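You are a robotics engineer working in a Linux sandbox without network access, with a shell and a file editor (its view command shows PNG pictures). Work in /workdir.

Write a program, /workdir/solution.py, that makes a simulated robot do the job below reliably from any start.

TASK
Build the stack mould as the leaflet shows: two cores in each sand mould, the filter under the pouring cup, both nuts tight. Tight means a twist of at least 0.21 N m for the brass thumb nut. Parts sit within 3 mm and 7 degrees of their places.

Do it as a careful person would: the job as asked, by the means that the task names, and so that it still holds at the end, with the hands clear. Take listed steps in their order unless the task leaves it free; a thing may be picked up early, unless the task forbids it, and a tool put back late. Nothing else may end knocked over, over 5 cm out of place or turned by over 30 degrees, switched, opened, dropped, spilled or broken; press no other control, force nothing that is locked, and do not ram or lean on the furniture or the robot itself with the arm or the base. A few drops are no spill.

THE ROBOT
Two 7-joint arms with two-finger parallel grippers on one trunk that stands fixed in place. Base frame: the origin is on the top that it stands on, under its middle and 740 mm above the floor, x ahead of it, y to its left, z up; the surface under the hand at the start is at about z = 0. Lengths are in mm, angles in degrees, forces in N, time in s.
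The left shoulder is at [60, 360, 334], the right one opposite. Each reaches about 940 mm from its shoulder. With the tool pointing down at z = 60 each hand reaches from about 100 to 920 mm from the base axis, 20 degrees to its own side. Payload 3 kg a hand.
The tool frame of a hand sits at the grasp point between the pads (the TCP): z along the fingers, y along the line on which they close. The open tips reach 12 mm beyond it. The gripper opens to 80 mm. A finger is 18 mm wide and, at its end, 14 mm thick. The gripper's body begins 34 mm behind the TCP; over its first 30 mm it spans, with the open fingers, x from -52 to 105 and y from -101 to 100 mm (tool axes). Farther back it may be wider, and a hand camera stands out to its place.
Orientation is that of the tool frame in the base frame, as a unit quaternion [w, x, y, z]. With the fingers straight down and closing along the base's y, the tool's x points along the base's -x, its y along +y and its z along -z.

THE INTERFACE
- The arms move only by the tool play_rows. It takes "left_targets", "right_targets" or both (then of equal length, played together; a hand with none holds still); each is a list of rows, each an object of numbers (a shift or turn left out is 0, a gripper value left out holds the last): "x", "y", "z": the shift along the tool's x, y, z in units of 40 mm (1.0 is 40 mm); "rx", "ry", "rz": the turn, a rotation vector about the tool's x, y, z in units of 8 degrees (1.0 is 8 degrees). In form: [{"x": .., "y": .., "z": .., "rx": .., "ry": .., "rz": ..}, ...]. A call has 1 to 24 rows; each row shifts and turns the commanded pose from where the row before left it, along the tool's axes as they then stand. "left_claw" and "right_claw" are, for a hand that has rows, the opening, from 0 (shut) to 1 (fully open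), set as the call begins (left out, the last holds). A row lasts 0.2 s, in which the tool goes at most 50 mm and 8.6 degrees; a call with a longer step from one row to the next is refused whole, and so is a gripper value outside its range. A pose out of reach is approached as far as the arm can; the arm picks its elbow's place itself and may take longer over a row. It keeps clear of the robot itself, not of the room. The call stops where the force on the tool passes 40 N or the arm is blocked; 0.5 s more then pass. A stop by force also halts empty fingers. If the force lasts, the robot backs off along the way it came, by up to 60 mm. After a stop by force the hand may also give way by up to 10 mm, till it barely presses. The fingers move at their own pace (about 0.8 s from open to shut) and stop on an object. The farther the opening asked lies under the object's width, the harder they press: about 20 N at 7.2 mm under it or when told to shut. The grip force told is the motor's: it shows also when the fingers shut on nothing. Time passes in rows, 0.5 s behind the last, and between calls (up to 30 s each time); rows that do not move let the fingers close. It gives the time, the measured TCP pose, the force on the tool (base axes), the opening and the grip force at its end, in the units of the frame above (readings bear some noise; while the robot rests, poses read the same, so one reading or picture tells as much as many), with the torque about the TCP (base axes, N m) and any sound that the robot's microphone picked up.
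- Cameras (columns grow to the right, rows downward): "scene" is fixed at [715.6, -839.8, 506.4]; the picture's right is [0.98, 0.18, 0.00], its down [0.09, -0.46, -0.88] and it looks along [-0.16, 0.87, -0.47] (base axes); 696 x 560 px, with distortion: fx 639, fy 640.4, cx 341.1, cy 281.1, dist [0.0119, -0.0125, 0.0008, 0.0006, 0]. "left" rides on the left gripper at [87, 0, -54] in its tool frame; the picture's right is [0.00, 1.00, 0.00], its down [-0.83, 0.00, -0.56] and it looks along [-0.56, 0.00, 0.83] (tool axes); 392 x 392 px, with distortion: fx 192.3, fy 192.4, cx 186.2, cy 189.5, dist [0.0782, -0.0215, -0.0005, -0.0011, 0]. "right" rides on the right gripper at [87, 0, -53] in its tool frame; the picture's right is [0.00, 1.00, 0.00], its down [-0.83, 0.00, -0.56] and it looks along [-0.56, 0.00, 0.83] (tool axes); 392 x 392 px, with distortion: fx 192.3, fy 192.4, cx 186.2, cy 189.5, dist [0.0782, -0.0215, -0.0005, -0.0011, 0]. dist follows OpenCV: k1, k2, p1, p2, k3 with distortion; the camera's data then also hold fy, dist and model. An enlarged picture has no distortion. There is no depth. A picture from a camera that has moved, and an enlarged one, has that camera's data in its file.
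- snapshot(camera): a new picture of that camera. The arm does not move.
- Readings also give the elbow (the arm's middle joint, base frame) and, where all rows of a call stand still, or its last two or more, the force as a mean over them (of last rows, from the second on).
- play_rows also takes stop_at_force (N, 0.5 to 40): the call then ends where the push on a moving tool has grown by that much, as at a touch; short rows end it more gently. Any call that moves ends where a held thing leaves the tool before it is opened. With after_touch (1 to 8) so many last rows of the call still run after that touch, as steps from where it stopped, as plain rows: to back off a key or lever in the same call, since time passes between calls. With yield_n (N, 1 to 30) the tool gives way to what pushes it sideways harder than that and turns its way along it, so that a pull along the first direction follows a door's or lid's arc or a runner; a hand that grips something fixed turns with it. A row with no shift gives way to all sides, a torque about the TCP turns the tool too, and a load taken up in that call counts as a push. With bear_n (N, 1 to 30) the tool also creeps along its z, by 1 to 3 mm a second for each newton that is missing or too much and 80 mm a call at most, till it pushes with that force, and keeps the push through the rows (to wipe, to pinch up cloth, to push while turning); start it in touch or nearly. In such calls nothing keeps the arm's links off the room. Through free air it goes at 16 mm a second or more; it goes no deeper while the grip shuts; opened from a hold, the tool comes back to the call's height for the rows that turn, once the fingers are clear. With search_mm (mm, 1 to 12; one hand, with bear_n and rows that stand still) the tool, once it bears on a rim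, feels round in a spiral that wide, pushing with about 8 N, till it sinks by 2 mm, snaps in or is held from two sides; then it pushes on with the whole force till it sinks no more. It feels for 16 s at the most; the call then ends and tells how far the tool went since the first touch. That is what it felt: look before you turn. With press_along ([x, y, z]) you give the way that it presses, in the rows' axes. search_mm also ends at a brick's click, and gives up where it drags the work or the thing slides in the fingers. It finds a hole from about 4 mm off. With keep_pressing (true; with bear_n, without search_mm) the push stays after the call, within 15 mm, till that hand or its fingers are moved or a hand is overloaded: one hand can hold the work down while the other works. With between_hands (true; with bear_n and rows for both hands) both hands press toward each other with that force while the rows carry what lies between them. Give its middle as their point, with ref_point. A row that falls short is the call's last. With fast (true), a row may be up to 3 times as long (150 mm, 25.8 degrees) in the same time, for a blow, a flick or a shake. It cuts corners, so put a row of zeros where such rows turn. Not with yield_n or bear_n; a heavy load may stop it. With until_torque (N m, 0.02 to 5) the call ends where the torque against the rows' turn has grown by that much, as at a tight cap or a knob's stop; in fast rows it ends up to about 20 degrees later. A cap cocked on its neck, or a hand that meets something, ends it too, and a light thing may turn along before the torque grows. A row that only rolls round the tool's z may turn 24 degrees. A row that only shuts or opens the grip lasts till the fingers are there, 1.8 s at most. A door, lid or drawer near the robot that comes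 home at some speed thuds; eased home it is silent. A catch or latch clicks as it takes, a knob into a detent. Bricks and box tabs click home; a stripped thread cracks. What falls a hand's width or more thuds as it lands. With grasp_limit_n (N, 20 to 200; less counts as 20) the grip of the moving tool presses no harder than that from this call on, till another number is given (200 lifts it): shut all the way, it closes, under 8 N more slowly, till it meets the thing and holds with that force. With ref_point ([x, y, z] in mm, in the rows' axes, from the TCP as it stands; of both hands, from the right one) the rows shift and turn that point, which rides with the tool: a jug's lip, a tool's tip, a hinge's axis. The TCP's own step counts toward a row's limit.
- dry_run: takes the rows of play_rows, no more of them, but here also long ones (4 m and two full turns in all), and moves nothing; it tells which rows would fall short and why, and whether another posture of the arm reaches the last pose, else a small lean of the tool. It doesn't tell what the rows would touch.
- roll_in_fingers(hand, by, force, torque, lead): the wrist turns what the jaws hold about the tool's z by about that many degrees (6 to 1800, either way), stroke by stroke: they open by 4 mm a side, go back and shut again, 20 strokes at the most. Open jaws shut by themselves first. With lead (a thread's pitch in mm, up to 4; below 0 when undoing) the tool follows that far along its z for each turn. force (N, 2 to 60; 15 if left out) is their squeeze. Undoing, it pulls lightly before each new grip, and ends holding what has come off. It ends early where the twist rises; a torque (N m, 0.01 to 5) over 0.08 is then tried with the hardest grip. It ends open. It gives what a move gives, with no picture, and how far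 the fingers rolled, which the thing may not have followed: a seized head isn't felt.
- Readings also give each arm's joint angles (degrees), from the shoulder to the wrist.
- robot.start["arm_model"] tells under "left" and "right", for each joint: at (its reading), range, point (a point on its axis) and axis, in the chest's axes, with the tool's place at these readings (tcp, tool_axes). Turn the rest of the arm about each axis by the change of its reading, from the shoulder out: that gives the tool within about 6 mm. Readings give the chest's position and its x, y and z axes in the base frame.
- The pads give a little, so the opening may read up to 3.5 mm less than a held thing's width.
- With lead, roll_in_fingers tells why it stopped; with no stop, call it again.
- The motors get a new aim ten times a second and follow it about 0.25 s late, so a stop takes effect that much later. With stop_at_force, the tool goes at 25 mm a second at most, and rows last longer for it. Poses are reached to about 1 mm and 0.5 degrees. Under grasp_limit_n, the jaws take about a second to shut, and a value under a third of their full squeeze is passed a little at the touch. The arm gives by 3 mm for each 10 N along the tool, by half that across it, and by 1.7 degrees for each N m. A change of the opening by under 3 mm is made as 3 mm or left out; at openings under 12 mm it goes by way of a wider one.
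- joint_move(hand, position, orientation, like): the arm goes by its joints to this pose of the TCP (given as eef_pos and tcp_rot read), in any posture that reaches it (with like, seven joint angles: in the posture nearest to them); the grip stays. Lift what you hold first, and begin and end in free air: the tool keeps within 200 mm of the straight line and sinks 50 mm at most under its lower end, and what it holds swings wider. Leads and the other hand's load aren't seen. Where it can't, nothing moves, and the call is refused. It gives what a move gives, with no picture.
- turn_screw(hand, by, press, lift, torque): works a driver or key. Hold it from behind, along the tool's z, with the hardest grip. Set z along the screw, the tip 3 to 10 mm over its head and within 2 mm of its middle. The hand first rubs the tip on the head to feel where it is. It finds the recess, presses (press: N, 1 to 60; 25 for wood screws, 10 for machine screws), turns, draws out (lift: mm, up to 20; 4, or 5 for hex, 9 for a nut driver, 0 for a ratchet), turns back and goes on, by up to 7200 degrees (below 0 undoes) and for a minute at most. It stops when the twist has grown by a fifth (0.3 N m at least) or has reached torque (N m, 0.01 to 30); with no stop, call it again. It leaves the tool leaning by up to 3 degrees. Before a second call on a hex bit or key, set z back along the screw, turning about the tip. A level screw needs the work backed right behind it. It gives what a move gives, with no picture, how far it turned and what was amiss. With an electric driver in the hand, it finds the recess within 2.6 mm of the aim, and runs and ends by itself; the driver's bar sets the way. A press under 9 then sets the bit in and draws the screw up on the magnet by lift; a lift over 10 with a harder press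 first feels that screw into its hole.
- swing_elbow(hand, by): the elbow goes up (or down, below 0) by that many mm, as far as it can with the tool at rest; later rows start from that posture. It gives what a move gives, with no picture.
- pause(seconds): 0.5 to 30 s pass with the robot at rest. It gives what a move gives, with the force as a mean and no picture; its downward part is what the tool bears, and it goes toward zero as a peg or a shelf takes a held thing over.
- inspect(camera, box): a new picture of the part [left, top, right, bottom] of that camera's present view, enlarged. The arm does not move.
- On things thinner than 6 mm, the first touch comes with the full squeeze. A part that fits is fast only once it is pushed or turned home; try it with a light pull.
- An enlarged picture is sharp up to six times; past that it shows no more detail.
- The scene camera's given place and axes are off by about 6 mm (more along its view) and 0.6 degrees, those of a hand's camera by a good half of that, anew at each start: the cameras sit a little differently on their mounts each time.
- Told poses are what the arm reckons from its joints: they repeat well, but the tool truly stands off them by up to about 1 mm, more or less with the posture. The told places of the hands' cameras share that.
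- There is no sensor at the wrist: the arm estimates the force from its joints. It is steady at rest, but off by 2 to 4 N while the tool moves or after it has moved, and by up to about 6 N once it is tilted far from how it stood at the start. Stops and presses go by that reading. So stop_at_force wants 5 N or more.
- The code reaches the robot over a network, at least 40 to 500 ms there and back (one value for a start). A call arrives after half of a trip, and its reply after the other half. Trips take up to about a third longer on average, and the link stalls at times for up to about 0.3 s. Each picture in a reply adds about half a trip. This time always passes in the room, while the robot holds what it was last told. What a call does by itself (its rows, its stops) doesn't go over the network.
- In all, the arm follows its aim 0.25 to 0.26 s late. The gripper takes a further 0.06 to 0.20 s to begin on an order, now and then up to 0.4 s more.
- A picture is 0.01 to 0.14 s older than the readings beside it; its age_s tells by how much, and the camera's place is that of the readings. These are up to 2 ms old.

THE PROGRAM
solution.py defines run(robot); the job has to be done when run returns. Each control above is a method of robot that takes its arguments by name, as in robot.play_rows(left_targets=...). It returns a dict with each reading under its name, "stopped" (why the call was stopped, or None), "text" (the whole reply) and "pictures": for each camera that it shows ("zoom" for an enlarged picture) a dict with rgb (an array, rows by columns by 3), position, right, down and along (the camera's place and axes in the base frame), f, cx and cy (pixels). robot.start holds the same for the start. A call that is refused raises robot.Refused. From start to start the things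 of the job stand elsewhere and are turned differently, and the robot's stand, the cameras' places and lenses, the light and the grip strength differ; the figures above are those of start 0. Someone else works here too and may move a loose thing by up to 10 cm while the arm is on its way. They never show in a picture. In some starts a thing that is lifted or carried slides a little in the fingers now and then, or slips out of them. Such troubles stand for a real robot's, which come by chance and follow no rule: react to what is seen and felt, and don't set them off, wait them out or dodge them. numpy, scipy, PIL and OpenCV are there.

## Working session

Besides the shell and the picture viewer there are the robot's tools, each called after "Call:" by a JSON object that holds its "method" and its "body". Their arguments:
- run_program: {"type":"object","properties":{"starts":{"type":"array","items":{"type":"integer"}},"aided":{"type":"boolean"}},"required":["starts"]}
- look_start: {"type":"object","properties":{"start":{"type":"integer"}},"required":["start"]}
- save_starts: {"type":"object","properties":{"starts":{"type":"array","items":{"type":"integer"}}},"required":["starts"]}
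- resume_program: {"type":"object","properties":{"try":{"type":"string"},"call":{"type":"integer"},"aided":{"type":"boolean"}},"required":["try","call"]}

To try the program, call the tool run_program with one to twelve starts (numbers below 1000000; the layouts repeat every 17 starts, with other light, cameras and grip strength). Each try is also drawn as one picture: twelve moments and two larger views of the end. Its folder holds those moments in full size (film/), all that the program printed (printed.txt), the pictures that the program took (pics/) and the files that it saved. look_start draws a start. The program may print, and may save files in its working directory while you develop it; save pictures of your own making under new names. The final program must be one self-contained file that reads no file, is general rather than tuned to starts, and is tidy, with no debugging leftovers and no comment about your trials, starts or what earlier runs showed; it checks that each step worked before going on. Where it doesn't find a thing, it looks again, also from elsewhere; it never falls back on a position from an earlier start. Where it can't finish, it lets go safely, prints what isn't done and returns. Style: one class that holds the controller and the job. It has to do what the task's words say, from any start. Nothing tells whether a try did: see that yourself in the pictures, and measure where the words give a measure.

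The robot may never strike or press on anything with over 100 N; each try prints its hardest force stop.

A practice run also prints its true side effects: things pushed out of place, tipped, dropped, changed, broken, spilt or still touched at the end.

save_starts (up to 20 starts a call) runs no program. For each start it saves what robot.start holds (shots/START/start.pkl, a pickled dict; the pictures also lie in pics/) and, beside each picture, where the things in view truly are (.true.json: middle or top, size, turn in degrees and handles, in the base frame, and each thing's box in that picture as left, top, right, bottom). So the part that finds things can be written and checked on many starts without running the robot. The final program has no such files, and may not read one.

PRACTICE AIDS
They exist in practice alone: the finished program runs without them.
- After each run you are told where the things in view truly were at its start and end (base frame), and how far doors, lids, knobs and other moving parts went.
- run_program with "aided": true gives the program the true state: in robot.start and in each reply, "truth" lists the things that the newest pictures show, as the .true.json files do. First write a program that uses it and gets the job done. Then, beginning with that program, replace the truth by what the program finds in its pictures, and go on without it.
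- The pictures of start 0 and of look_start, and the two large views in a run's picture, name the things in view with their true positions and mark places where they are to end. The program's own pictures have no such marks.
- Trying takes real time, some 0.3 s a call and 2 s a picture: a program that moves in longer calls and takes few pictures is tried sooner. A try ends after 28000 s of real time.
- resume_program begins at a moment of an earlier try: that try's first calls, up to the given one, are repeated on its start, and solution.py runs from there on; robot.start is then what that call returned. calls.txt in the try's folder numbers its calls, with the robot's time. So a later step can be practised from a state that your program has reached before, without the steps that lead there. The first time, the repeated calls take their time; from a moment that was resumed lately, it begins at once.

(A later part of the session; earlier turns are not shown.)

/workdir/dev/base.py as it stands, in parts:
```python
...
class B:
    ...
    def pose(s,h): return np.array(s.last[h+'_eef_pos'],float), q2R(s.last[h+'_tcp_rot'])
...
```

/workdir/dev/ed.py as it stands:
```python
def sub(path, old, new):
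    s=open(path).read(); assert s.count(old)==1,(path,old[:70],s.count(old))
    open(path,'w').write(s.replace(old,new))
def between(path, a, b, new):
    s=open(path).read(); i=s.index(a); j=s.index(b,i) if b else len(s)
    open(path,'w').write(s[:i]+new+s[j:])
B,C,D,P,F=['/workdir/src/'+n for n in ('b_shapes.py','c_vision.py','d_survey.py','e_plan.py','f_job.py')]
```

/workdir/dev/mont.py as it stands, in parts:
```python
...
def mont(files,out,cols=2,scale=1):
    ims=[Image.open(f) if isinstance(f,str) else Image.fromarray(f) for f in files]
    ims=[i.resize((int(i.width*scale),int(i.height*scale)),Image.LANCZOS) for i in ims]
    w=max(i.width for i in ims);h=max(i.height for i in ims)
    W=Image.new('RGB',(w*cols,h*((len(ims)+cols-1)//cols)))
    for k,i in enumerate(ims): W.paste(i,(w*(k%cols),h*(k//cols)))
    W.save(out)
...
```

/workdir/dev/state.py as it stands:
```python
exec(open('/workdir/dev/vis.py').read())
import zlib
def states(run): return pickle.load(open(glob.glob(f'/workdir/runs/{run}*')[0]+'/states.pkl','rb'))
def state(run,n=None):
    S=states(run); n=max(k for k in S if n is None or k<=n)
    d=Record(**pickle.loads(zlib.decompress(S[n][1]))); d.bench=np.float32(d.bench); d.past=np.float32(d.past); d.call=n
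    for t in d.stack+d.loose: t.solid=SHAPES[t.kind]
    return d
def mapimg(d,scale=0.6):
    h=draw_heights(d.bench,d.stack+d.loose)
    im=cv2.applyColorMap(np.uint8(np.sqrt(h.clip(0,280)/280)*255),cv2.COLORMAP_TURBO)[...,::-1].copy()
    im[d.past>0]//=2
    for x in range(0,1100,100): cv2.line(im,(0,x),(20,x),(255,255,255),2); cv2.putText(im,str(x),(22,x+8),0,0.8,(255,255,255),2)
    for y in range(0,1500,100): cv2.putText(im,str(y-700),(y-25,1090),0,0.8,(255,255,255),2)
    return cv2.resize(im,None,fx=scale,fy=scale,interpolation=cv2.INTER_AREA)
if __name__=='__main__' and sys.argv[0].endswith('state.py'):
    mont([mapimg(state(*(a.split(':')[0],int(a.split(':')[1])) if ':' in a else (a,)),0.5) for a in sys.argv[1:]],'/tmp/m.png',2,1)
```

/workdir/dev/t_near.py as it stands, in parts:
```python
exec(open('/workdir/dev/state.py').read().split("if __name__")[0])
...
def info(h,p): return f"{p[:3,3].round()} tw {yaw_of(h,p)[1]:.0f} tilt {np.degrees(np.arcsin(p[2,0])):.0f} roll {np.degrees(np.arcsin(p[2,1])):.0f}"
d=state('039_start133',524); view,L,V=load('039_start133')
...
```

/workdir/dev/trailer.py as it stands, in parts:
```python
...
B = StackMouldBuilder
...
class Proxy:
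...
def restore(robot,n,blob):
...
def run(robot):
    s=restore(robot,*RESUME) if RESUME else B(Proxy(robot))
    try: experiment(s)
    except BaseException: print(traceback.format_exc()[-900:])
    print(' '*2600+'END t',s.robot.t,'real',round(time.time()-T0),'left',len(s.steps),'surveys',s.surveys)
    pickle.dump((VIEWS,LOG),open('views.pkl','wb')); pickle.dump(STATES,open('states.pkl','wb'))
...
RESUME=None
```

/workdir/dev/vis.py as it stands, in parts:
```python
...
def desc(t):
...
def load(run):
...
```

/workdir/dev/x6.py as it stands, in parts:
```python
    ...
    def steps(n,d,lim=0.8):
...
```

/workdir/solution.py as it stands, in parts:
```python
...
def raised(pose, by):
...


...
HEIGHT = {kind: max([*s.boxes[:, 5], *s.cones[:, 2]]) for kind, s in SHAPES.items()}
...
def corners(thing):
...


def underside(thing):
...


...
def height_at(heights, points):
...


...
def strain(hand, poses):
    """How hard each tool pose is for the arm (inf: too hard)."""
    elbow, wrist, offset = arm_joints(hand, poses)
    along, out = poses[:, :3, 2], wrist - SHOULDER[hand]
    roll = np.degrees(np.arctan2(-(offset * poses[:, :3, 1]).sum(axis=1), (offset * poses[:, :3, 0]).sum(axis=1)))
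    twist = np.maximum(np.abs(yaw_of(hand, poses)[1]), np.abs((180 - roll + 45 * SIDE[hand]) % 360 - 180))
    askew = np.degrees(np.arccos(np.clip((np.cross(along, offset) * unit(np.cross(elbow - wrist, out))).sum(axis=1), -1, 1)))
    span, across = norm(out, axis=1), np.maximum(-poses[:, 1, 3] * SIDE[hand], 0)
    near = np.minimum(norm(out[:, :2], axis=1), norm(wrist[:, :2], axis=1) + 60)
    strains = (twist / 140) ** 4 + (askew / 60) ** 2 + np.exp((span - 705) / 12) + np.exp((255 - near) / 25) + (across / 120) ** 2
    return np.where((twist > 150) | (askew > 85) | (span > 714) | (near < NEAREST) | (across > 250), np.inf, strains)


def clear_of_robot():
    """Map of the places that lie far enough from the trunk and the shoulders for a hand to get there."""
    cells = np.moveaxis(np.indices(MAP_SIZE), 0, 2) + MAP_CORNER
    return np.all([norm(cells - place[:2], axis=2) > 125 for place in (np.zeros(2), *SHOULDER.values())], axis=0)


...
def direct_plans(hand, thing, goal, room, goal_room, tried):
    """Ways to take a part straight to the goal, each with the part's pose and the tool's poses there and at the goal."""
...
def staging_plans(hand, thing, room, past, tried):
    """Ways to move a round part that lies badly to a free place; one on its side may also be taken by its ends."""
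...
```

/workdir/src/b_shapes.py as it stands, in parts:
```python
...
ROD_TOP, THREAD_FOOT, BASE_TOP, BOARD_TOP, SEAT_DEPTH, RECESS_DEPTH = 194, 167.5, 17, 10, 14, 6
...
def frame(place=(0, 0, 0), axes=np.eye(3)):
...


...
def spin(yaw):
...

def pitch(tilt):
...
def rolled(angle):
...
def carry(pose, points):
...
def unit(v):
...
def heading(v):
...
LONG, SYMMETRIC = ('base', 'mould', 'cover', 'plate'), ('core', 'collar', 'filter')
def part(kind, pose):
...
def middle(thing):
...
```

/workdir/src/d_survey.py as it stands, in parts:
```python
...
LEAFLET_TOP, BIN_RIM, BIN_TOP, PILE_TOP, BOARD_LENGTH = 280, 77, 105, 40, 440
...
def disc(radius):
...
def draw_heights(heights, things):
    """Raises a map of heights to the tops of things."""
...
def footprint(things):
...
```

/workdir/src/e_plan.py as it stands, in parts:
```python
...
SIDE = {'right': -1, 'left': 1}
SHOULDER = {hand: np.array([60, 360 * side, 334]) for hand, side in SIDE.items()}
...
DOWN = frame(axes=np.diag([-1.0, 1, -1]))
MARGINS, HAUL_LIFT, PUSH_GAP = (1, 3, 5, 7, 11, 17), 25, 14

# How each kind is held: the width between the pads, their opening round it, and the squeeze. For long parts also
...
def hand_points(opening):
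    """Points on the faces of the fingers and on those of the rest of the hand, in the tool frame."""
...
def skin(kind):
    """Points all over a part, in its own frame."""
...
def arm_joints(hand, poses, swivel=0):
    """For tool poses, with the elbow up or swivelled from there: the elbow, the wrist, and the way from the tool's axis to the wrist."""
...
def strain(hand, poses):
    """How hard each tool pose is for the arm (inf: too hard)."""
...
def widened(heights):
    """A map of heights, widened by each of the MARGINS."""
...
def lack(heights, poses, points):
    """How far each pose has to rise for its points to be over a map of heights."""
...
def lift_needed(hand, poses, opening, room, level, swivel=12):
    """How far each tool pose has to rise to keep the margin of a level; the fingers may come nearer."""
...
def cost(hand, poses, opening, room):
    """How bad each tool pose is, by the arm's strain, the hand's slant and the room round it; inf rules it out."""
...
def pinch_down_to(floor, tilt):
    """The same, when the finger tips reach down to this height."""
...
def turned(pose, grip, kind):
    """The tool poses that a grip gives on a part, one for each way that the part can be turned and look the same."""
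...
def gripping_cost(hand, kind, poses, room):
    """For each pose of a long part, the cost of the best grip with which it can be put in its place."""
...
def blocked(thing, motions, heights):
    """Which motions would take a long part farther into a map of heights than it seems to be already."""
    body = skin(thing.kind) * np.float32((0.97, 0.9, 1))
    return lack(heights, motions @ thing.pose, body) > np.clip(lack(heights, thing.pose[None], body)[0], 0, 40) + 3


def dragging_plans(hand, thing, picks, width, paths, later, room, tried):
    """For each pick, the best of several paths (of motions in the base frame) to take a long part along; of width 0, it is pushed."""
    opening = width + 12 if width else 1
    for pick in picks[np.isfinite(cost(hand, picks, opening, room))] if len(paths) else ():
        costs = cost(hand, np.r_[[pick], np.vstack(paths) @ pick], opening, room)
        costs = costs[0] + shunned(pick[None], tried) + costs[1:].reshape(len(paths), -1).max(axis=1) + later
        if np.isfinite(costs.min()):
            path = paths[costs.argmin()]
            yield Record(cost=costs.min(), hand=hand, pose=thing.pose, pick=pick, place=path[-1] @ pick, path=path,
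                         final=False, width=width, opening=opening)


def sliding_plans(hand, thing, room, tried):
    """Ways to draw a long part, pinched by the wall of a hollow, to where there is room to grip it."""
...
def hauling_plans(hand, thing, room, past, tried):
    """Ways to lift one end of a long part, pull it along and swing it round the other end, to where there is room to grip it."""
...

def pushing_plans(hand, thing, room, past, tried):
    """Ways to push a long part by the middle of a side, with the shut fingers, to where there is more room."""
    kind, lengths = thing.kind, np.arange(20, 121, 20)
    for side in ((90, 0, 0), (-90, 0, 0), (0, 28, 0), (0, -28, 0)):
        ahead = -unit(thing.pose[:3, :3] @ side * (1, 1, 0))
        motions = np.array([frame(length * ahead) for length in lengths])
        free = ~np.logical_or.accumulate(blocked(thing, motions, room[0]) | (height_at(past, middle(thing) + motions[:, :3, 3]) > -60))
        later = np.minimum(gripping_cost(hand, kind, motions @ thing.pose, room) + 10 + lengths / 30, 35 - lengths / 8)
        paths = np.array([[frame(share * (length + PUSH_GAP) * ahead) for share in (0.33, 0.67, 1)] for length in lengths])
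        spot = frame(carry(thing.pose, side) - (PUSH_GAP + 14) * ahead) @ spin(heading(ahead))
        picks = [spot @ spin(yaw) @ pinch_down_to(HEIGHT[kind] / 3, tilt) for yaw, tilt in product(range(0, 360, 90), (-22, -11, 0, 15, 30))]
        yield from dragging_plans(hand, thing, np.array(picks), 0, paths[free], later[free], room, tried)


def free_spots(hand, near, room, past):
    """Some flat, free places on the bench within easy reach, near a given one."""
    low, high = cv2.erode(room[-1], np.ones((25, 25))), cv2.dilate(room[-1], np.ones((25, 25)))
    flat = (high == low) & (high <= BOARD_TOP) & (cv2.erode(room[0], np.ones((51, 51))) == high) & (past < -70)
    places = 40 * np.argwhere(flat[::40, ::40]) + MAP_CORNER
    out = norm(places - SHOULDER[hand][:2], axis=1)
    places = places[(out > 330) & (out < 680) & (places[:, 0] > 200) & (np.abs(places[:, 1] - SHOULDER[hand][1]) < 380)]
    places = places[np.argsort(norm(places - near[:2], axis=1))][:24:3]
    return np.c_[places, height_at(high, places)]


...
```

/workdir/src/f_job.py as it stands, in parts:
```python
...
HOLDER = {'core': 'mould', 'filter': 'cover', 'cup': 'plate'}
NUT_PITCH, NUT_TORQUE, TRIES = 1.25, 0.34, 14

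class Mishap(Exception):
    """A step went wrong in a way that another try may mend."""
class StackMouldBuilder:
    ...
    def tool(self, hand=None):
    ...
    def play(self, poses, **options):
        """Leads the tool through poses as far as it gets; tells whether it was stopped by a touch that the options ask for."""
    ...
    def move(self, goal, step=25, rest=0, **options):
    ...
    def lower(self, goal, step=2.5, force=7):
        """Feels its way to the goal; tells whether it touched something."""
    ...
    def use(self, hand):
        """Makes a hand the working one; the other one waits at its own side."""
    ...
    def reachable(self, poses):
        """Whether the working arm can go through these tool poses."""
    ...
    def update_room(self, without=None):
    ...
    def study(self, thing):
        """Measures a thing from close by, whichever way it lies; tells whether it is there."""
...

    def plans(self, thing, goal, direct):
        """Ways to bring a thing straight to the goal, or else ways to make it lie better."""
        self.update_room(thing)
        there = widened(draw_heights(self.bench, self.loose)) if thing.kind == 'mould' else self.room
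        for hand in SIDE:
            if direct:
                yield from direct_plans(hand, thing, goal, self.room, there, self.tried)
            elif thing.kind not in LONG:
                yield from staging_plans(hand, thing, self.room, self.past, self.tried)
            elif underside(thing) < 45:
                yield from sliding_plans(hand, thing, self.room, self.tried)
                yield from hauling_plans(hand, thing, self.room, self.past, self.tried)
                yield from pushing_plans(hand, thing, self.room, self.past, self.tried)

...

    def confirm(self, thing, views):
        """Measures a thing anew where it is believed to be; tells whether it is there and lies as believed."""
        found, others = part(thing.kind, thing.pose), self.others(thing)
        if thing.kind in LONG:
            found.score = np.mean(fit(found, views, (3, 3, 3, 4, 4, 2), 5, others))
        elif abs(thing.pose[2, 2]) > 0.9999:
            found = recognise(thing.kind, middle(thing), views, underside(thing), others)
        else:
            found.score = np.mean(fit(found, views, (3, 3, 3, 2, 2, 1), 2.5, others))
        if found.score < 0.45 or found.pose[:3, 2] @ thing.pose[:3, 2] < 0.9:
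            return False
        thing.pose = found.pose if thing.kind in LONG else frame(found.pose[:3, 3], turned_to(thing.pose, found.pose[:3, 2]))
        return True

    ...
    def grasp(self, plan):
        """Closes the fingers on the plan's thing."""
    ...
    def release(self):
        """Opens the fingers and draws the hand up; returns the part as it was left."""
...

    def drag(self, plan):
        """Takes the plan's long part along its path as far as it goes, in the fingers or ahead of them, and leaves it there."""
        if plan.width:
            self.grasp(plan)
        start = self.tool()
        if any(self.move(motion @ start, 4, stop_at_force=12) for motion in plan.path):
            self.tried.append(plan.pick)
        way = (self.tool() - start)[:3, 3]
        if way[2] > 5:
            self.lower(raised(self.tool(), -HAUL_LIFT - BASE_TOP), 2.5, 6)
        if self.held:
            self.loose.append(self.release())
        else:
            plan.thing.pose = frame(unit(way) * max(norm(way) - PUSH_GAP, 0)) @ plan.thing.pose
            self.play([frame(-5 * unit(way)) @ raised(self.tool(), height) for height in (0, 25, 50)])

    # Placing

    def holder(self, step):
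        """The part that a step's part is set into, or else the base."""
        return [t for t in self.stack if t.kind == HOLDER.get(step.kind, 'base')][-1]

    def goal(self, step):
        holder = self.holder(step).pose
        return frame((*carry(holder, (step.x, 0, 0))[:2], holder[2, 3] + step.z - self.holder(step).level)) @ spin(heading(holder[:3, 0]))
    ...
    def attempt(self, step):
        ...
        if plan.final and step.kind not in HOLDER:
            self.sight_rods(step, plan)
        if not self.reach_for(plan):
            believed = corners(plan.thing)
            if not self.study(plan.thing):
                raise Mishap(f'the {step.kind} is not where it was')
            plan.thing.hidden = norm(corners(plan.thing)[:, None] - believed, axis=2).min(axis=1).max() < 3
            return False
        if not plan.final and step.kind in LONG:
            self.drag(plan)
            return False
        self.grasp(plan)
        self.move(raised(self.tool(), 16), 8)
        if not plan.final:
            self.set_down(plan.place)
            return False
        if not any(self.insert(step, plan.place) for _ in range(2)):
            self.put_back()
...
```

```bash
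cd /workdir; cat > /tmp/c.py <<'E'
exec(open('/workdir/dev/t_near.py').read().split("print(np.int32")[0])
room=widened(draw_heights(d.bench,d.stack+d.loose))
t=part('core',frame((121,-274,8))@spin(-30)@pitch(90)@frame((0,0,-12)))
for side in (-90,90):
  picks=turned(t.pose,frame((0,0,12))@rolled(side)@frame((0,0,-5)),'core'); picks=picks[picks[:,2,2]<-0.55]; picks[:,2,3]+=2
  for h in SIDE:
    el,wr,off=arm_joints(h,picks); out=wr-SHOULDER[h]
    for p,s,o,l,w in zip(picks,strain(h,picks),out,lift_needed(h,picks,36,room,1),wr):
        if (-p[:2,2])@(61,86)>30: print(h,info(h,p),f'{s:.1f} near {norm(o[:2]):.0f} {norm(w[:2])+60:.0f} span {norm(o):.0f} lift {l:.0f}')
E
python /tmp/c.py
```

```text
right [ 123. -270.   13.] tw -40 tilt 54 roll -0 3.3 near 225 308 span 259 lift 7
right [ 123. -271.   13.] tw -40 tilt 48 roll -0 inf near 204 314 span 235 lift 2
right [ 123. -271.   14.] tw -40 tilt 42 roll -0 inf near 182 321 span 211 lift 2
right [ 122. -271.   14.] tw -40 tilt 36 roll -0 inf near 159 331 span 188 lift 29
right [ 122. -272.   14.] tw -40 tilt 30 roll -0 inf near 135 343 span 166 lift 58
right [ 122. -272.   15.] tw -40 tilt 24 roll -0 inf near 111 357 span 146 lift 84
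right [ 122. -273.   15.] tw -40 tilt 18 roll -0 inf near 90 380 span 131 lift 109
left [ 123. -270.   13.] tw -171 tilt 54 roll -0 inf near 491 244 span 514 lift 7
left [ 123. -271.   13.] tw -171 tilt 48 roll -0 inf near 493 236 span 514 lift 2
left [ 123. -271.   14.] tw -171 tilt 42 roll -0 inf near 491 229 span 512 lift 2
left [ 122. -271.   14.] tw -171 tilt 36 roll -0 inf near 489 224 span 511 lift 29
left [ 122. -272.   14.] tw -171 tilt 30 roll -0 inf near 491 226 span 512 lift 58
left [ 122. -272.   15.] tw -171 tilt 24 roll -0 inf near 496 231 span 516 lift 84
left [ 122. -273.   15.] tw -171 tilt 18 roll -0 inf near 504 240 span 522 lift 109
right [ 123. -270.   13.] tw 140 tilt -54 roll 0 4.3 near 225 308 span 259 lift 57
right [ 123. -271.   13.] tw 140 tilt -48 roll 0 inf near 204 314 span 235 lift 45
right [ 123. -271.   14.] tw 140 tilt -42 roll 0 inf near 182 321 span 211 lift 34
right [ 122. -271.   14.] tw 140 tilt -36 roll 0 inf near 159 331 span 188 lift 22
right [ 122. -272.   14.] tw 140 tilt -30 roll 0 inf near 135 343 span 166 lift 10
right [ 122. -272.   15.] tw 140 tilt -24 roll 0 inf near 111 357 span 146 lift 13
right [ 122. -273.   15.] tw 140 tilt -18 roll 0 inf near 90 380 span 131 lift 67
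left [ 123. -270.   13.] tw 9 tilt -54 roll 0 inf near 491 244 span 514 lift 57
left [ 123. -271.   13.] tw 9 tilt -48 roll 0 inf near 493 236 span 514 lift 45
left [ 123. -271.   14.] tw 9 tilt -42 roll 0 inf near 491 229 span 512 lift 34
left [ 122. -271.   14.] tw 9 tilt -36 roll 0 inf near 489 224 span 511 lift 22
left [ 122. -272.   14.] tw 9 tilt -30 roll 0 inf near 491 226 span 512 lift 10
left [ 122. -272.   15.] tw 9 tilt -24 roll 0 inf near 496 231 span 516 lift 1
left [ 122. -273.   15.] tw 9 tilt -18 roll 0 inf near 504 240 span 522 lift 10
```

```bash
cd /workdir; cat dev/mk.py; cat dev/x38.py; grep -n "STEP" runs/039_start128/printed.txt | tail -14; head -3 runs/039_start128/calls.txt | cut -c1-200
```

```text
"""mk.py [final] | [exp=file] [resume=RUNDIR:CALL]"""
import sys,glob,pickle,base64
a=dict(x.split('=',1) if '=' in x else (x,1) for x in sys.argv[1:])
s=''.join(open(f).read() for f in sorted(glob.glob('/workdir/src/[a-z]_*.py')))
if 'final' not in a:
    s+=open('/workdir/dev/trailer.py').read()
    if 'exp' in a: s+=open(a['exp']).read()
    if 'resume' in a:
        d,n=a['resume'].split(':'); S=pickle.load(open(f'/workdir/runs/{d}/states.pkl','rb'))
        s+=f"\nRESUME=({int(n)},{base64.b64encode(S[int(n)][1])!r})\n"
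open('/workdir/solution.py','w').write(s); compile(s,'solution.py','exec'); print(len(s.splitlines()),'lines')

def experiment(s):
    s.steps=s.steps[:1]
    s.screw_down=lambda st,nut:(print('WOULD SCREW',_d(nut)),True)[1]
    s.park=lambda:None if not s.steps else B.park(s)
    s.build()
453:STEP 13 cover 0 call 443 t 805 real 1403
514:STEP 13 cover 0 call 519 t 934 real 1611
520:STEP 13 cover 0 call 529 t 948 real 1636
596:STEP 13 cover 0 call 612 t 1092 real 1892
634:STEP 13 cover 0 call 654 t 1170 real 2016
666:STEP 13 cover 0 call 686 t 1207 real 2098
698:STEP 13 cover 0 call 717 t 1257 real 2184
742:STEP 13 cover 0 call 771 t 1375 real 2344
774:STEP 13 cover 0 call 802 t 1409 real 2417
806:STEP 13 cover 0 call 833 t 1453 real 2499
845:STEP 13 cover 0 call 876 t 1545 real 2630
883:STEP 13 cover 0 call 918 t 1614 real 2740
921:STEP 13 cover 0 call 960 t 1692 real 2863
965:STEP 13 cover 0 call 1014 t 1792 real 3046
1 1.0 s play_rows
2 2.8 s play_rows
3 5.5 s play_rows
```

```bash
cd /workdir; python - <<'E'
exec(open('dev/ed.py').read())
sub(P,"norm(cells - place[:2], axis=2) > 125","norm(cells - place[:2] + (40, 0), axis=2) > 122")
sub(P,"(across > 250)","(across > 300)")
sub('dev/mk.py',open('dev/mk.py').read().split("    if 'resume' in a:\n")[1].split("open('/workdir/solution.py'")[0],'''        R=[]
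        for item in a['resume'].split(','):
            d,n=item.split(':'); S=pickle.load(open(f'/workdir/runs/{d}/states.pkl','rb'))
            t=[float(l.split()[1]) for l in open(f'/workdir/runs/{d}/calls.txt') if l.split()[0]==n][0]
            R.append((t,int(n),base64.b64encode(S[int(n)][1])))
        s+=f"\\nRESUME={R!r}\\n"
''')
sub('dev/trailer.py',"s=restore(robot,*RESUME) if RESUME else B(Proxy(robot))","s=restore(robot,*min(RESUME,key=lambda r:abs(r[0]-robot.start['t']))[1:]) if RESUME and robot.start['t']>5 else B(Proxy(robot))")
E
cat > dev/t_drop2.py <<'E'
exec(open('/workdir/dev/state.py').read().split("if __name__")[0])
np.set_printoptions(suppress=True,precision=0,linewidth=200)
from collections import Counter
C=Counter()
for run in sys.argv[1:]:
    S=states(run); rng=np.random.default_rng(int(run[-3:])); out=''
    for kind in ('core','core','core','core','collar','nut','filter','cup'):
        n=max(k for k in S if S[k][0]==kind); d=state(run,n)
        if kind=='core': n=sorted(k for k in S if S[k][0]==kind)[-rng.integers(1,6)]; d=state(run,n)
        rest=[x for x in d.stack+d.loose]; H=draw_heights(d.bench,rest); room=widened(H); base=d.stack[0].pose
        step=d.steps[0]; goal=base@frame((step.x,0,step.z))
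        while True:
            a,c,y=rng.uniform(-130,130),rng.uniform(-90,90),rng.uniform(0,360); tip=rng.choice((0,90,90)) if kind!='nut' else rng.choice((0,180))
            t=part(kind,base@frame((a,c,0))@spin(y)@pitch(tip)@frame((0,0,-HEIGHT[kind]/2))); h=height_at(H,corners(t))
            if h.max()<18 and h.min()==h.max(): break
        t.pose=raised(t.pose,h.max()-underside(t)); r='none'
        for name,f in (('direct',lambda h:direct_plans(h,t,goal,room,room,[])),('stage',lambda h:staging_plans(h,t,room,d.past,[])),
                       ('push',lambda h:pushing_plans(h,t,room,d.past,[]) if 'P' in os.environ else [])):
            if any(True for h in SIDE for p in f(h)): r=name; break
        C[r]+=1; out+=f' {r}' + (f'({kind} {a:.0f},{c:.0f},{y%180:.0f},{tip})' if r in('none','push') else '')
    print(run,out,flush=True)
print(C)
E
sed -i '1i import os' dev/t_drop2.py
export OMP_NUM_THREADS=1; (python dev/t_drop2.py 039_start119 039_start120 039_start121 039_start122 039_start124 > /tmp/a.txt 2>&1 &  python dev/t_drop2.py 039_start127 039_start130 039_start131 039_start132 > /tmp/b.txt 2>&1; wait); cat /tmp/a.txt /tmp/b.txt; python dev/t_near.py | tail -8 | cut -c1-250
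```

```text
039_start119  direct none(core 16,86,49,90) none(core 120,5,31,0) stage none(collar -16,85,124,90) none(nut -118,71,159,180) none(filter -36,79,19,90) stage
039_start120  none(core 125,26,12,90) direct none(core -73,71,38,90) direct none(collar -64,-39,90,90) none(nut 78,70,128,0) none(filter 122,-68,30,90) direct
039_start121  stage none(core 25,39,91,0) none(core -123,33,117,90) stage stage none(nut 126,5,111,0) direct direct
039_start122  none(core 106,76,12,0) direct none(core 72,87,121,0) stage stage direct none(filter 124,-40,13,90) stage
039_start124  stage stage none(core 127,-44,78,90) direct stage direct stage stage
Counter({'none': 17, 'stage': 13, 'direct': 10})
039_start127  stage none(core 98,-74,37,90) none(core -8,85,162,90) none(core 13,-81,145,90) none(collar -34,-71,48,90) stage none(filter 81,74,11,90) stage
039_start130  stage stage stage direct none(collar -7,72,46,90) none(nut 129,40,105,180) none(filter -64,-42,95,90) direct
039_start131  stage none(core -111,79,35,90) stage none(core -126,69,48,90) none(collar 120,35,166,90) none(nut -130,23,99,180) direct direct
039_start132  direct none(core 122,-38,175,0) stage none(core -7,-73,154,90) direct stage none(filter 128,4,60,90) direct
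Counter({'none': 15, 'stage': 10, 'direct': 7})
 [  0   0   0   0   0   0   0   0   0   0   0]]
125 []
100 [('collar [ 58.8 257.8  21.1] yaw -2.43 lean 50.23', np.float64(0.48)), ('core [ 122.  -271.8   19.7] yaw -5.62 lean 38.66', np.float64(0.62))]
90 [('collar [ 59.1 257.4  21.4] yaw -2.95 lean 50.41', np.float64(0.48)), ('core [ 122.  -271.8   19.7] yaw -5.74 lean 39.43', np.float64(0.63))]
80 [('collar [ 59.1 257.4  21.4] yaw -2.95 lean 50.41', np.float64(0.48)), ('core [ 122.  -271.8   19.7] yaw -5.74 lean 39.43', np.float64(0.63))]
left 27.494769063826816 24.0 [ 122. -272.   16.] tw 9 tilt -24 roll 0 [395.  31.  16.] tw 119 tilt -0 roll 0
left 29.421324866997622 24.0 [ 124. -268.   16.] tw 9 tilt -24 roll 0 [397.  32.  18.] tw 89 tilt -0 roll 0
left 30.799862811077325 24.0 [ 120. -276.   16.] tw 10 tilt -24 roll 0 [399.  33.  14.] tw 119 tilt -0 roll 0
```

```bash
cd /workdir; python - <<'E'
exec(open('dev/ed.py').read())
between(P,'def pushing_plans','def free_spots','''def pushing_plans(hand, thing, room, past, tried):
    """Ways to push a part with the shut fingers, away from all that is tall; a long one by the middle of a side."""
    kind, centre, lengths = thing.kind, middle(thing), np.arange(20, 121, 20)
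    clearance = np.minimum(cv2.distanceTransform(np.uint8(room[0] < 45), cv2.DIST_L2, 3), 130)
    for bearing in heading(thing.pose[:3, 0]) + np.arange(0, 360, 90 if kind in LONG else 15):
        ahead = spin(bearing)[:3, 0]
        motions = np.array([frame(length * ahead) for length in lengths])
        ends = centre + motions[:, :3, 3]
        free = ~np.logical_or.accumulate(blocked(thing, motions, room[0]) | (height_at(past, ends + 60 * ahead) > -20))
        later = 50 - height_at(clearance, ends) / 6 - lengths / 40
        if kind in LONG:
            later = np.minimum(later, gripping_cost(hand, kind, motions @ thing.pose, room) + 10 + lengths / 30)
        paths = np.array([[frame(share * (length + PUSH_GAP) * ahead) for share in (0.25, 0.5, 0.75, 1)] for length in lengths])
        spot = centre - (((centre - corners(thing)) @ ahead).max() + PUSH_GAP + 14) * ahead
        picks = np.array([frame(spot) @ spin(bearing + yaw) @ pinch_down_to(0, tilt)
                          for yaw, tilt in product(range(0, 360, 90), (-22, -11, 0, 15, 30, 45))])
        drops = np.minimum(-lack(room[1], picks, hand_points(1)[0]) - 2, HEIGHT[kind] / 2 * (0.5 if kind in LONG else 0.8))
        picks[:, 2, 3] -= drops
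        yield from dragging_plans(hand, thing, picks[drops > -3], 0, paths[free], later[free], room, tried)


''')
sub(P,'"""Which motions would take a long part farther','"""Which motions would take a part farther')
sub(P,"to take a long part along; of width 0","to take a part along; of width 0")
sub(P,"MARGINS, HAUL_LIFT, PUSH_GAP = (1, 3, 5, 7, 11, 17), 25, 14\n","MARGINS, HAUL_LIFT, PUSH_GAP = (1, 3, 5, 7, 11, 17), 25, 10\n")
between(F,'    def plans(self, thing','    def confirm','''    def plans(self, thing, goal, resort):
        """Ways to bring a thing straight to the goal; as a second resort, to move it to a better place; as a third, to push it."""
        self.update_room(thing)
        there = widened(draw_heights(self.bench, self.loose)) if thing.kind == 'mould' else self.room
        for hand in SIDE:
            if resort == 1:
                yield from direct_plans(hand, thing, goal, self.room, there, self.tried)
            elif resort == 2 and thing.kind not in LONG:
                yield from staging_plans(hand, thing, self.room, self.past, self.tried)
            elif resort == 2 and underside(thing) < PILE_TOP + 5:
                yield from sliding_plans(hand, thing, self.room, self.tried)
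                yield from hauling_plans(hand, thing, self.room, self.past, self.tried)
            elif underside(thing) < BASE_TOP + 8:
                yield from pushing_plans(hand, thing, self.room, self.past, self.tried)

    def plan(self, step):
        """The best way that the arms can go for a step; a part on top of another, or tipped over by the stack, is taken first."""
        goal, under = self.goal(step), np.uint8(footprint(self.stack))
        things = sorted((t for t in self.loose if t.kind == step.kind), key=lambda t: norm(middle(t) - goal[:3, 3]))
        urgent = [t for t in things if middle(t)[2] > BOARD_TOP + HEIGHT[t.kind] / 2 + 9
                  or height_at(cv2.dilate(under, disc(50 * int(abs(t.pose[2, 2]) < 0.7))), carry(t.pose, skin(t.kind))).any()]
        for group, resort in product((urgent, things), (1, 2, 3)):
            for thing in group:
                for plan in sorted(self.plans(thing, goal, resort), key=lambda plan: plan.cost)[:12]:
                    above = [raised(pose, max(240 - pose[2, 3], 50)) for pose in (plan.pick, plan.place)]
                    self.use(plan.hand)
                    if self.reachable([above[0], plan.pick, above[0], above[1], plan.place]):
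                        thing.pose, plan.thing = plan.pose, thing
                        return plan
        raise Mishap(f'no {step.kind} is found that can be gripped')

''')
sub(F,"if not plan.final and step.kind in LONG:\n            self.drag(plan)","if hasattr(plan, 'path'):\n            self.drag(plan)")
sub(F,"Takes the plan's long part along","Takes the plan's part along")
E
export OMP_NUM_THREADS=1 P=1; (python dev/t_drop2.py 039_start119 039_start120 039_start121 039_start122 039_start124 > /tmp/a.txt 2>&1 &  python dev/t_drop2.py 039_start127 039_start130 039_start131 039_start132 > /tmp/b.txt 2>&1; wait); cat /tmp/a.txt /tmp/b.txt
```

```text
039_start119  direct push(core 16,86,49,90) none(core 120,5,31,0) stage push(collar -16,85,124,90) none(nut -118,71,159,180) none(filter -36,79,19,90) stage
039_start120  none(core 125,26,12,90) direct none(core -73,71,38,90) direct none(collar -64,-39,90,90) push(nut 78,70,128,0) none(filter 122,-68,30,90) direct
039_start121  stage none(core 25,39,91,0) none(core -123,33,117,90) stage stage none(nut 126,5,111,0) direct direct
039_start122  none(core 106,76,12,0) direct none(core 72,87,121,0) stage stage direct none(filter 124,-40,13,90) stage
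039_start124  stage stage push(core 127,-44,78,90) direct stage direct stage stage
Counter({'none': 13, 'stage': 13, 'direct': 10, 'push': 4})
039_start127  stage none(core 98,-74,37,90) push(core -8,85,162,90) push(core 13,-81,145,90) push(collar -34,-71,48,90) stage none(filter 81,74,11,90) stage
039_start130  stage stage stage direct push(collar -7,72,46,90) none(nut 129,40,105,180) none(filter -64,-42,95,90) direct
039_start131  stage none(core -111,79,35,90) stage none(core -126,69,48,90) none(collar 120,35,166,90) none(nut -130,23,99,180) direct direct
039_start132  direct none(core 122,-38,175,0) stage push(core -7,-73,154,90) direct stage none(filter 128,4,60,90) direct
Counter({'stage': 10, 'none': 10, 'direct': 7, 'push': 5})
```

```bash
cd /workdir; cat > /tmp/c.py <<'E'
exec(open('/workdir/dev/state.py').read().split("if __name__")[0])
np.set_printoptions(suppress=True,precision=0,linewidth=200)
ims=[]
for run,kind,a,c,y,tip in (('039_start119','core',120,5,31,0),('039_start119','nut',-118,71,159,180),('039_start119','filter',-36,79,19,90),('039_start120','core',-73,71,38,90),('039_start121','core',25,39,91,0),('039_start122','core',106,76,12,0),('039_start122','core',72,87,121,0),('039_start131','core',-111,79,35,90)):
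    S=states(run); n=max(k for k in S if S[k][0]==kind); d=state(run,n); H=draw_heights(d.bench,d.stack+d.loose); room=widened(H); base=d.stack[0].pose
    t=part(kind,base@frame((a,c,0))@spin(y)@pitch(tip)@frame((0,0,-HEIGHT[kind]/2))); t.pose=raised(t.pose,height_at(H,corners(t)).max()-underside(t))
    stat=[]
    def dragging_plans(hand, thing, picks, width, paths, later, room, tried):
        stat.append(f"{len(paths)}/{len(picks)}/{np.isfinite(cost(hand,picks,1,room)).sum() if len(picks) else 0}"); return []
    for h in SIDE: stat.append('\n   '+h); list(pushing_plans(h,t,room,d.past,[]))
    print(run,desc(t),*stat)
    d.loose.append(t); im=mapimg(d,1); m=middle(t); cv2.circle(im,(int(m[1]+700),int(m[0])),22,(255,255,255),1); x,y=int(m[0]),int(m[1]+700); ims.append(im[x-200:x+200,y-200:y+200].copy())
mont(ims,'/tmp/m.png',4,1)
E
python /tmp/c.py
```

```text
039_start119 core [492. 165.  12.] yaw 110.26 lean 0.00 
   right 6/0/0 6/0/0 6/0/0 6/0/0 6/3/0 6/14/1 6/23/2 1/24/3 1/24/2 0/24/1 0/24/0 0/24/0 1/24/0 1/24/0 1/22/1 6/10/1 6/3/0 4/0/0 6/0/0 6/0/0 6/0/0 6/0/0 5/0/0 5/0/0 
   left 6/0/0 6/0/0 6/0/0 6/0/0 6/3/0 6/14/1 6/23/1 1/24/1 1/24/4 0/24/3 0/24/3 0/24/2 1/24/2 1/24/2 1/22/4 6/10/1 6/3/0 4/0/0 6/0/0 6/0/0 6/0/0 6/0/0 5/0/0 5/0/0
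039_start119 nut [381. -57.   7.] yaw 58.21 lean 180.00 
   right 3/8/1 6/2/0 6/5/0 6/3/0 6/3/0 6/10/0 5/24/0 5/1/0 4/0/0 5/0/0 5/0/0 6/0/0 6/0/0 6/1/0 6/24/0 6/24/0 6/24/0 6/24/0 6/24/0 6/24/1 2/24/1 1/24/0 1/24/0 2/18/0 
   left 3/8/0 6/2/0 6/5/0 6/3/0 6/3/0 6/10/0 5/24/0 5/1/0 4/0/0 5/0/0 5/0/0 6/0/0 6/0/0 6/1/0 6/24/0 6/24/0 6/24/0 6/24/0 6/24/0 6/24/1 2/24/1 1/24/0 1/24/0 2/18/0
039_start119 filter [389.  26.  15.] yaw -126.66 lean 90.00 
   right 6/3/0 6/12/0 5/24/0 1/24/0 0/24/0 0/24/0 0/24/0 0/24/1 0/24/1 0/24/0 0/24/0 0/24/0 0/24/0 1/24/0 6/24/0 6/6/0 6/0/0 6/0/0 6/0/0 5/0/0 5/0/0 5/0/0 5/0/0 6/0/0 
   left 6/3/0 6/12/0 5/24/0 1/24/0 0/24/0 0/24/0 0/24/0 0/24/1 0/24/1 0/24/0 0/24/0 0/24/0 0/24/0 1/24/0 6/24/0 6/6/0 6/0/0 6/0/0 6/0/0 5/0/0 5/0/0 5/0/0 5/0/0 6/0/0
039_start120 core [398. -27.   8.] yaw 135.78 lean 90.00 
   right 4/0/0 0/0/0 0/0/0 0/0/0 0/0/0 0/0/0 0/0/0 0/0/0 0/0/0 0/0/0 0/0/0 0/5/0 0/12/2 0/4/0 0/0/0 0/0/0 0/0/0 0/0/0 0/0/0 0/0/0 0/0/0 0/0/0 0/0/0 0/4/0 
   left 4/0/0 0/0/0 0/0/0 0/0/0 0/0/0 0/0/0 0/0/0 0/0/0 0/0/0 0/0/0 0/0/0 0/5/0 0/12/1 0/4/0 0/0/0 0/0/0 0/0/0 0/0/0 0/0/0 0/0/0 0/0/0 0/0/0 0/0/0 0/4/0
039_start121 core [402. 104.  29.] yaw -160.76 lean 0.00 
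   right 5/0/0 6/0/0 6/0/0 6/0/0 6/0/0 6/0/0 2/0/0 0/5/0 0/7/0 0/14/0 0/19/0 0/23/0 0/24/0 0/23/0 0/17/0 0/14/0 0/6/0 0/5/0 6/0/0 6/0/0 6/0/0 5/0/0 5/0/0 5/0/0 
   left 5/0/0 6/0/0 6/0/0 6/0/0 6/0/0 6/0/0 2/0/0 0/5/0 0/7/0 0/14/0 0/19/0 0/23/0 0/24/0 0/23/0 0/17/0 0/14/0 0/6/0 0/5/0 6/0/0 6/0/0 6/0/0 5/0/0 5/0/0 5/0/0
039_start122 core [327.   9.  12.] yaw 174.42 lean 0.00 
   right 2/7/0 2/0/0 2/0/0 3/0/0 4/0/0 6/0/0 6/0/0 6/3/0 5/13/0 6/18/0 6/14/0 6/9/0 2/9/0 1/8/0 0/11/0 0/14/0 0/20/0 0/24/0 0/24/0 0/24/0 6/24/0 3/24/0 3/24/0 2/24/0 
   left 2/7/0 2/0/0 2/0/0 3/0/0 4/0/0 6/0/0 6/0/0 6/3/0 5/13/0 6/18/0 6/14/0 6/9/0 2/9/0 1/8/0 0/11/0 0/14/0 0/20/0 0/24/0 0/24/0 0/24/0 6/24/0 3/24/0 3/24/0 2/24/0
039_start122 core [356. -12.  12.] yaw -76.58 lean 0.00 
   right 4/0/0 4/0/0 5/5/0 6/24/0 6/24/0 3/24/0 1/24/0 1/24/0 1/24/0 1/24/0 0/24/0 1/24/0 1/24/0 1/24/0 5/24/0 4/24/0 4/24/1 3/24/1 4/3/0 4/0/0 5/0/0 6/0/0 6/0/0 4/0/0 
   left 4/0/0 4/0/0 5/5/0 6/24/0 6/24/0 3/24/0 1/24/0 1/24/0 1/24/0 1/24/0 0/24/0 1/24/0 1/24/0 1/24/2 5/24/0 4/24/0 4/24/0 3/24/0 4/3/0 4/0/0 5/0/0 6/0/0 6/0/0 4/0/0
039_start131 core [298. 206.   8.] yaw -117.76 lean 90.00 
   right 2/24/1 0/24/0 0/23/0 0/9/0 0/5/0 0/0/0 1/0/0 2/0/0 6/0/0 2/0/0 2/0/0 3/0/0 5/1/0 6/0/0 6/0/0 6/0/0 2/0/0 1/0/0 1/0/0 1/12/0 1/24/0 1/24/0 1/24/0 1/24/1 
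   left 2/24/2 0/24/1 0/23/0 0/9/0 0/5/0 0/0/0 1/0/0 2/0/0 6/0/0 2/0/0 2/0/0 3/0/0 5/1/0 6/0/0 6/0/0 6/0/0 2/0/0 1/0/0 1/0/0 1/12/0 1/24/0 1/24/0 1/24/0 1/24/2
```

View /tmp/m.png

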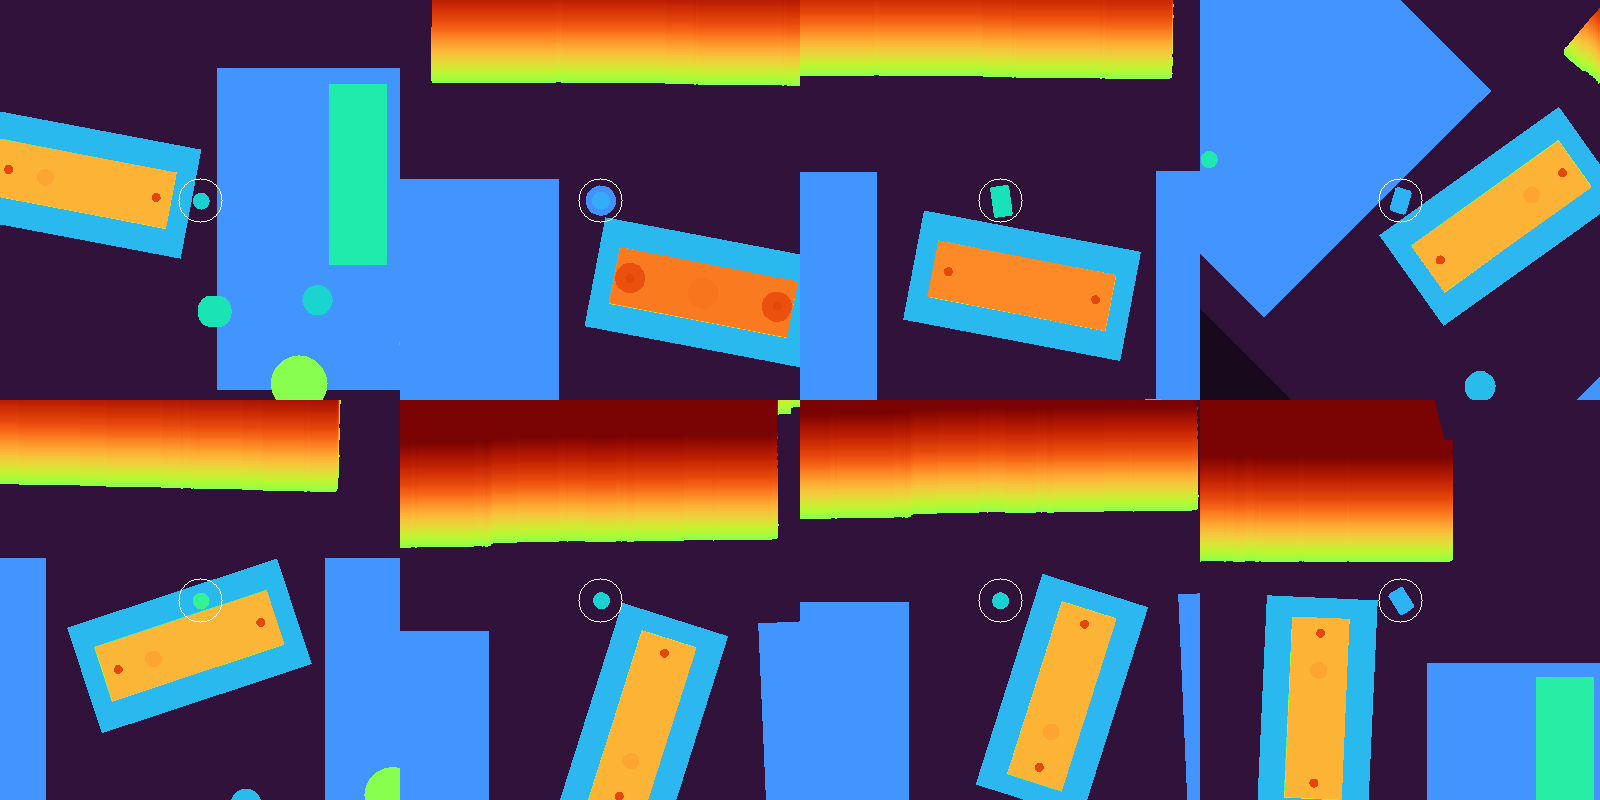

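```bash
cd /workdir; python - <<'E'
exec(open('dev/ed.py').read())
sub(P,"HEIGHT[kind] / 2 * (0.5 if kind in LONG else 0.8))","0.35 * HEIGHT[kind])")
sub(P,"picks[drops > -3]","picks[drops > -4.5]")
sub(F,"1.25, 0.34, 14","1.25, 0.34, 18")
between(F,'    def drag(self, plan):','    # Placing','''    def drag(self, plan):
        """Takes the plan's part along its path as far as it goes, in the fingers or ahead of them, and leaves it there."""
        if plan.width:
            self.grasp(plan)
        start = self.tool()
        for motion in plan.path:
            if self.move(motion @ start, 4, stop_at_force=12):
                break
        way = (self.tool() - start)[:3, 3]
        if way[2] > 5:
            self.lower(raised(self.tool(), -HAUL_LIFT - BASE_TOP), 2.5, 6)
        if self.held:
            self.loose.append(self.release())
        else:
            self.play([frame(-5 * unit(way)) @ raised(self.tool(), height) for height in (0, 25, 50)])
            plan.thing.pose = frame(unit(way) * max(norm(way) - PUSH_GAP, 0)) @ plan.thing.pose
            if not self.study(plan.thing):
                raise Mishap(f'the {plan.thing.kind} is not where it was pushed')

''')
E
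grep "STEP" runs/039_start130/printed.txt | head -4; grep "STEP" runs/039_start132/printed.txt | head -4; grep -h "^     core.*lean [89]" runs/039_start1{19,20,21,22,24,27,30,31,32}/printed.txt | sort | uniq | head; grep -l "^     core.*lean [89]" runs/039_*/printed.txt
```

```text
STEP 1 mould 0 call 112 t 192 real 403
STEP 2 core -37 call 142 t 237 real 481
STEP 3 core 37 call 162 t 265 real 533
STEP 4 mould 0 call 183 t 298 real 590
STEP 1 mould 0 call 149 t 298 real 559
STEP 2 core -37 call 178 t 373 real 669
STEP 3 core 37 call 200 t 418 real 736
STEP 4 mould 0 call 225 t 467 real 810
     core [ 209.7 -278.     8. ] yaw -48.9 lean 95.9 s0.65
     core [ 209.9 -278.2    8.4] yaw -43.1 lean 87.7 s0.67
     core [ 409.7 -307.8    8.2] yaw 38.8 lean 89.9 s0.55
     core [ 496.6 -209.9    8.2] yaw 45.6 lean 90.9 s0.65
     core [ 517.  -114.2   19. ] yaw -44.4 lean 90.2 s0.74
     core [ 566.6 -133.8    8.5] yaw 43.6 lean 89.2 s0.62
     core [ 698.5 -243.1    8.8] yaw 90.4 lean 90.5 s0.64
     core [ 698.6 -242.9    8.6] yaw 87.6 lean 89.8 s0.66
     core [ 701.5 -113.3    8.9] yaw 88.1 lean 89.5 s0.61
     core [ 702.7 -166.2    8.5] yaw -90.4 lean 90.6 s0.67
runs/039_start119/printed.txt
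runs/039_start120/printed.txt
runs/039_start121/printed.txt
runs/039_start124/printed.txt
runs/039_start127/printed.txt
runs/039_start128/printed.txt
runs/039_start130/printed.txt
runs/039_start132/printed.txt
runs/039_start133/printed.txt
```

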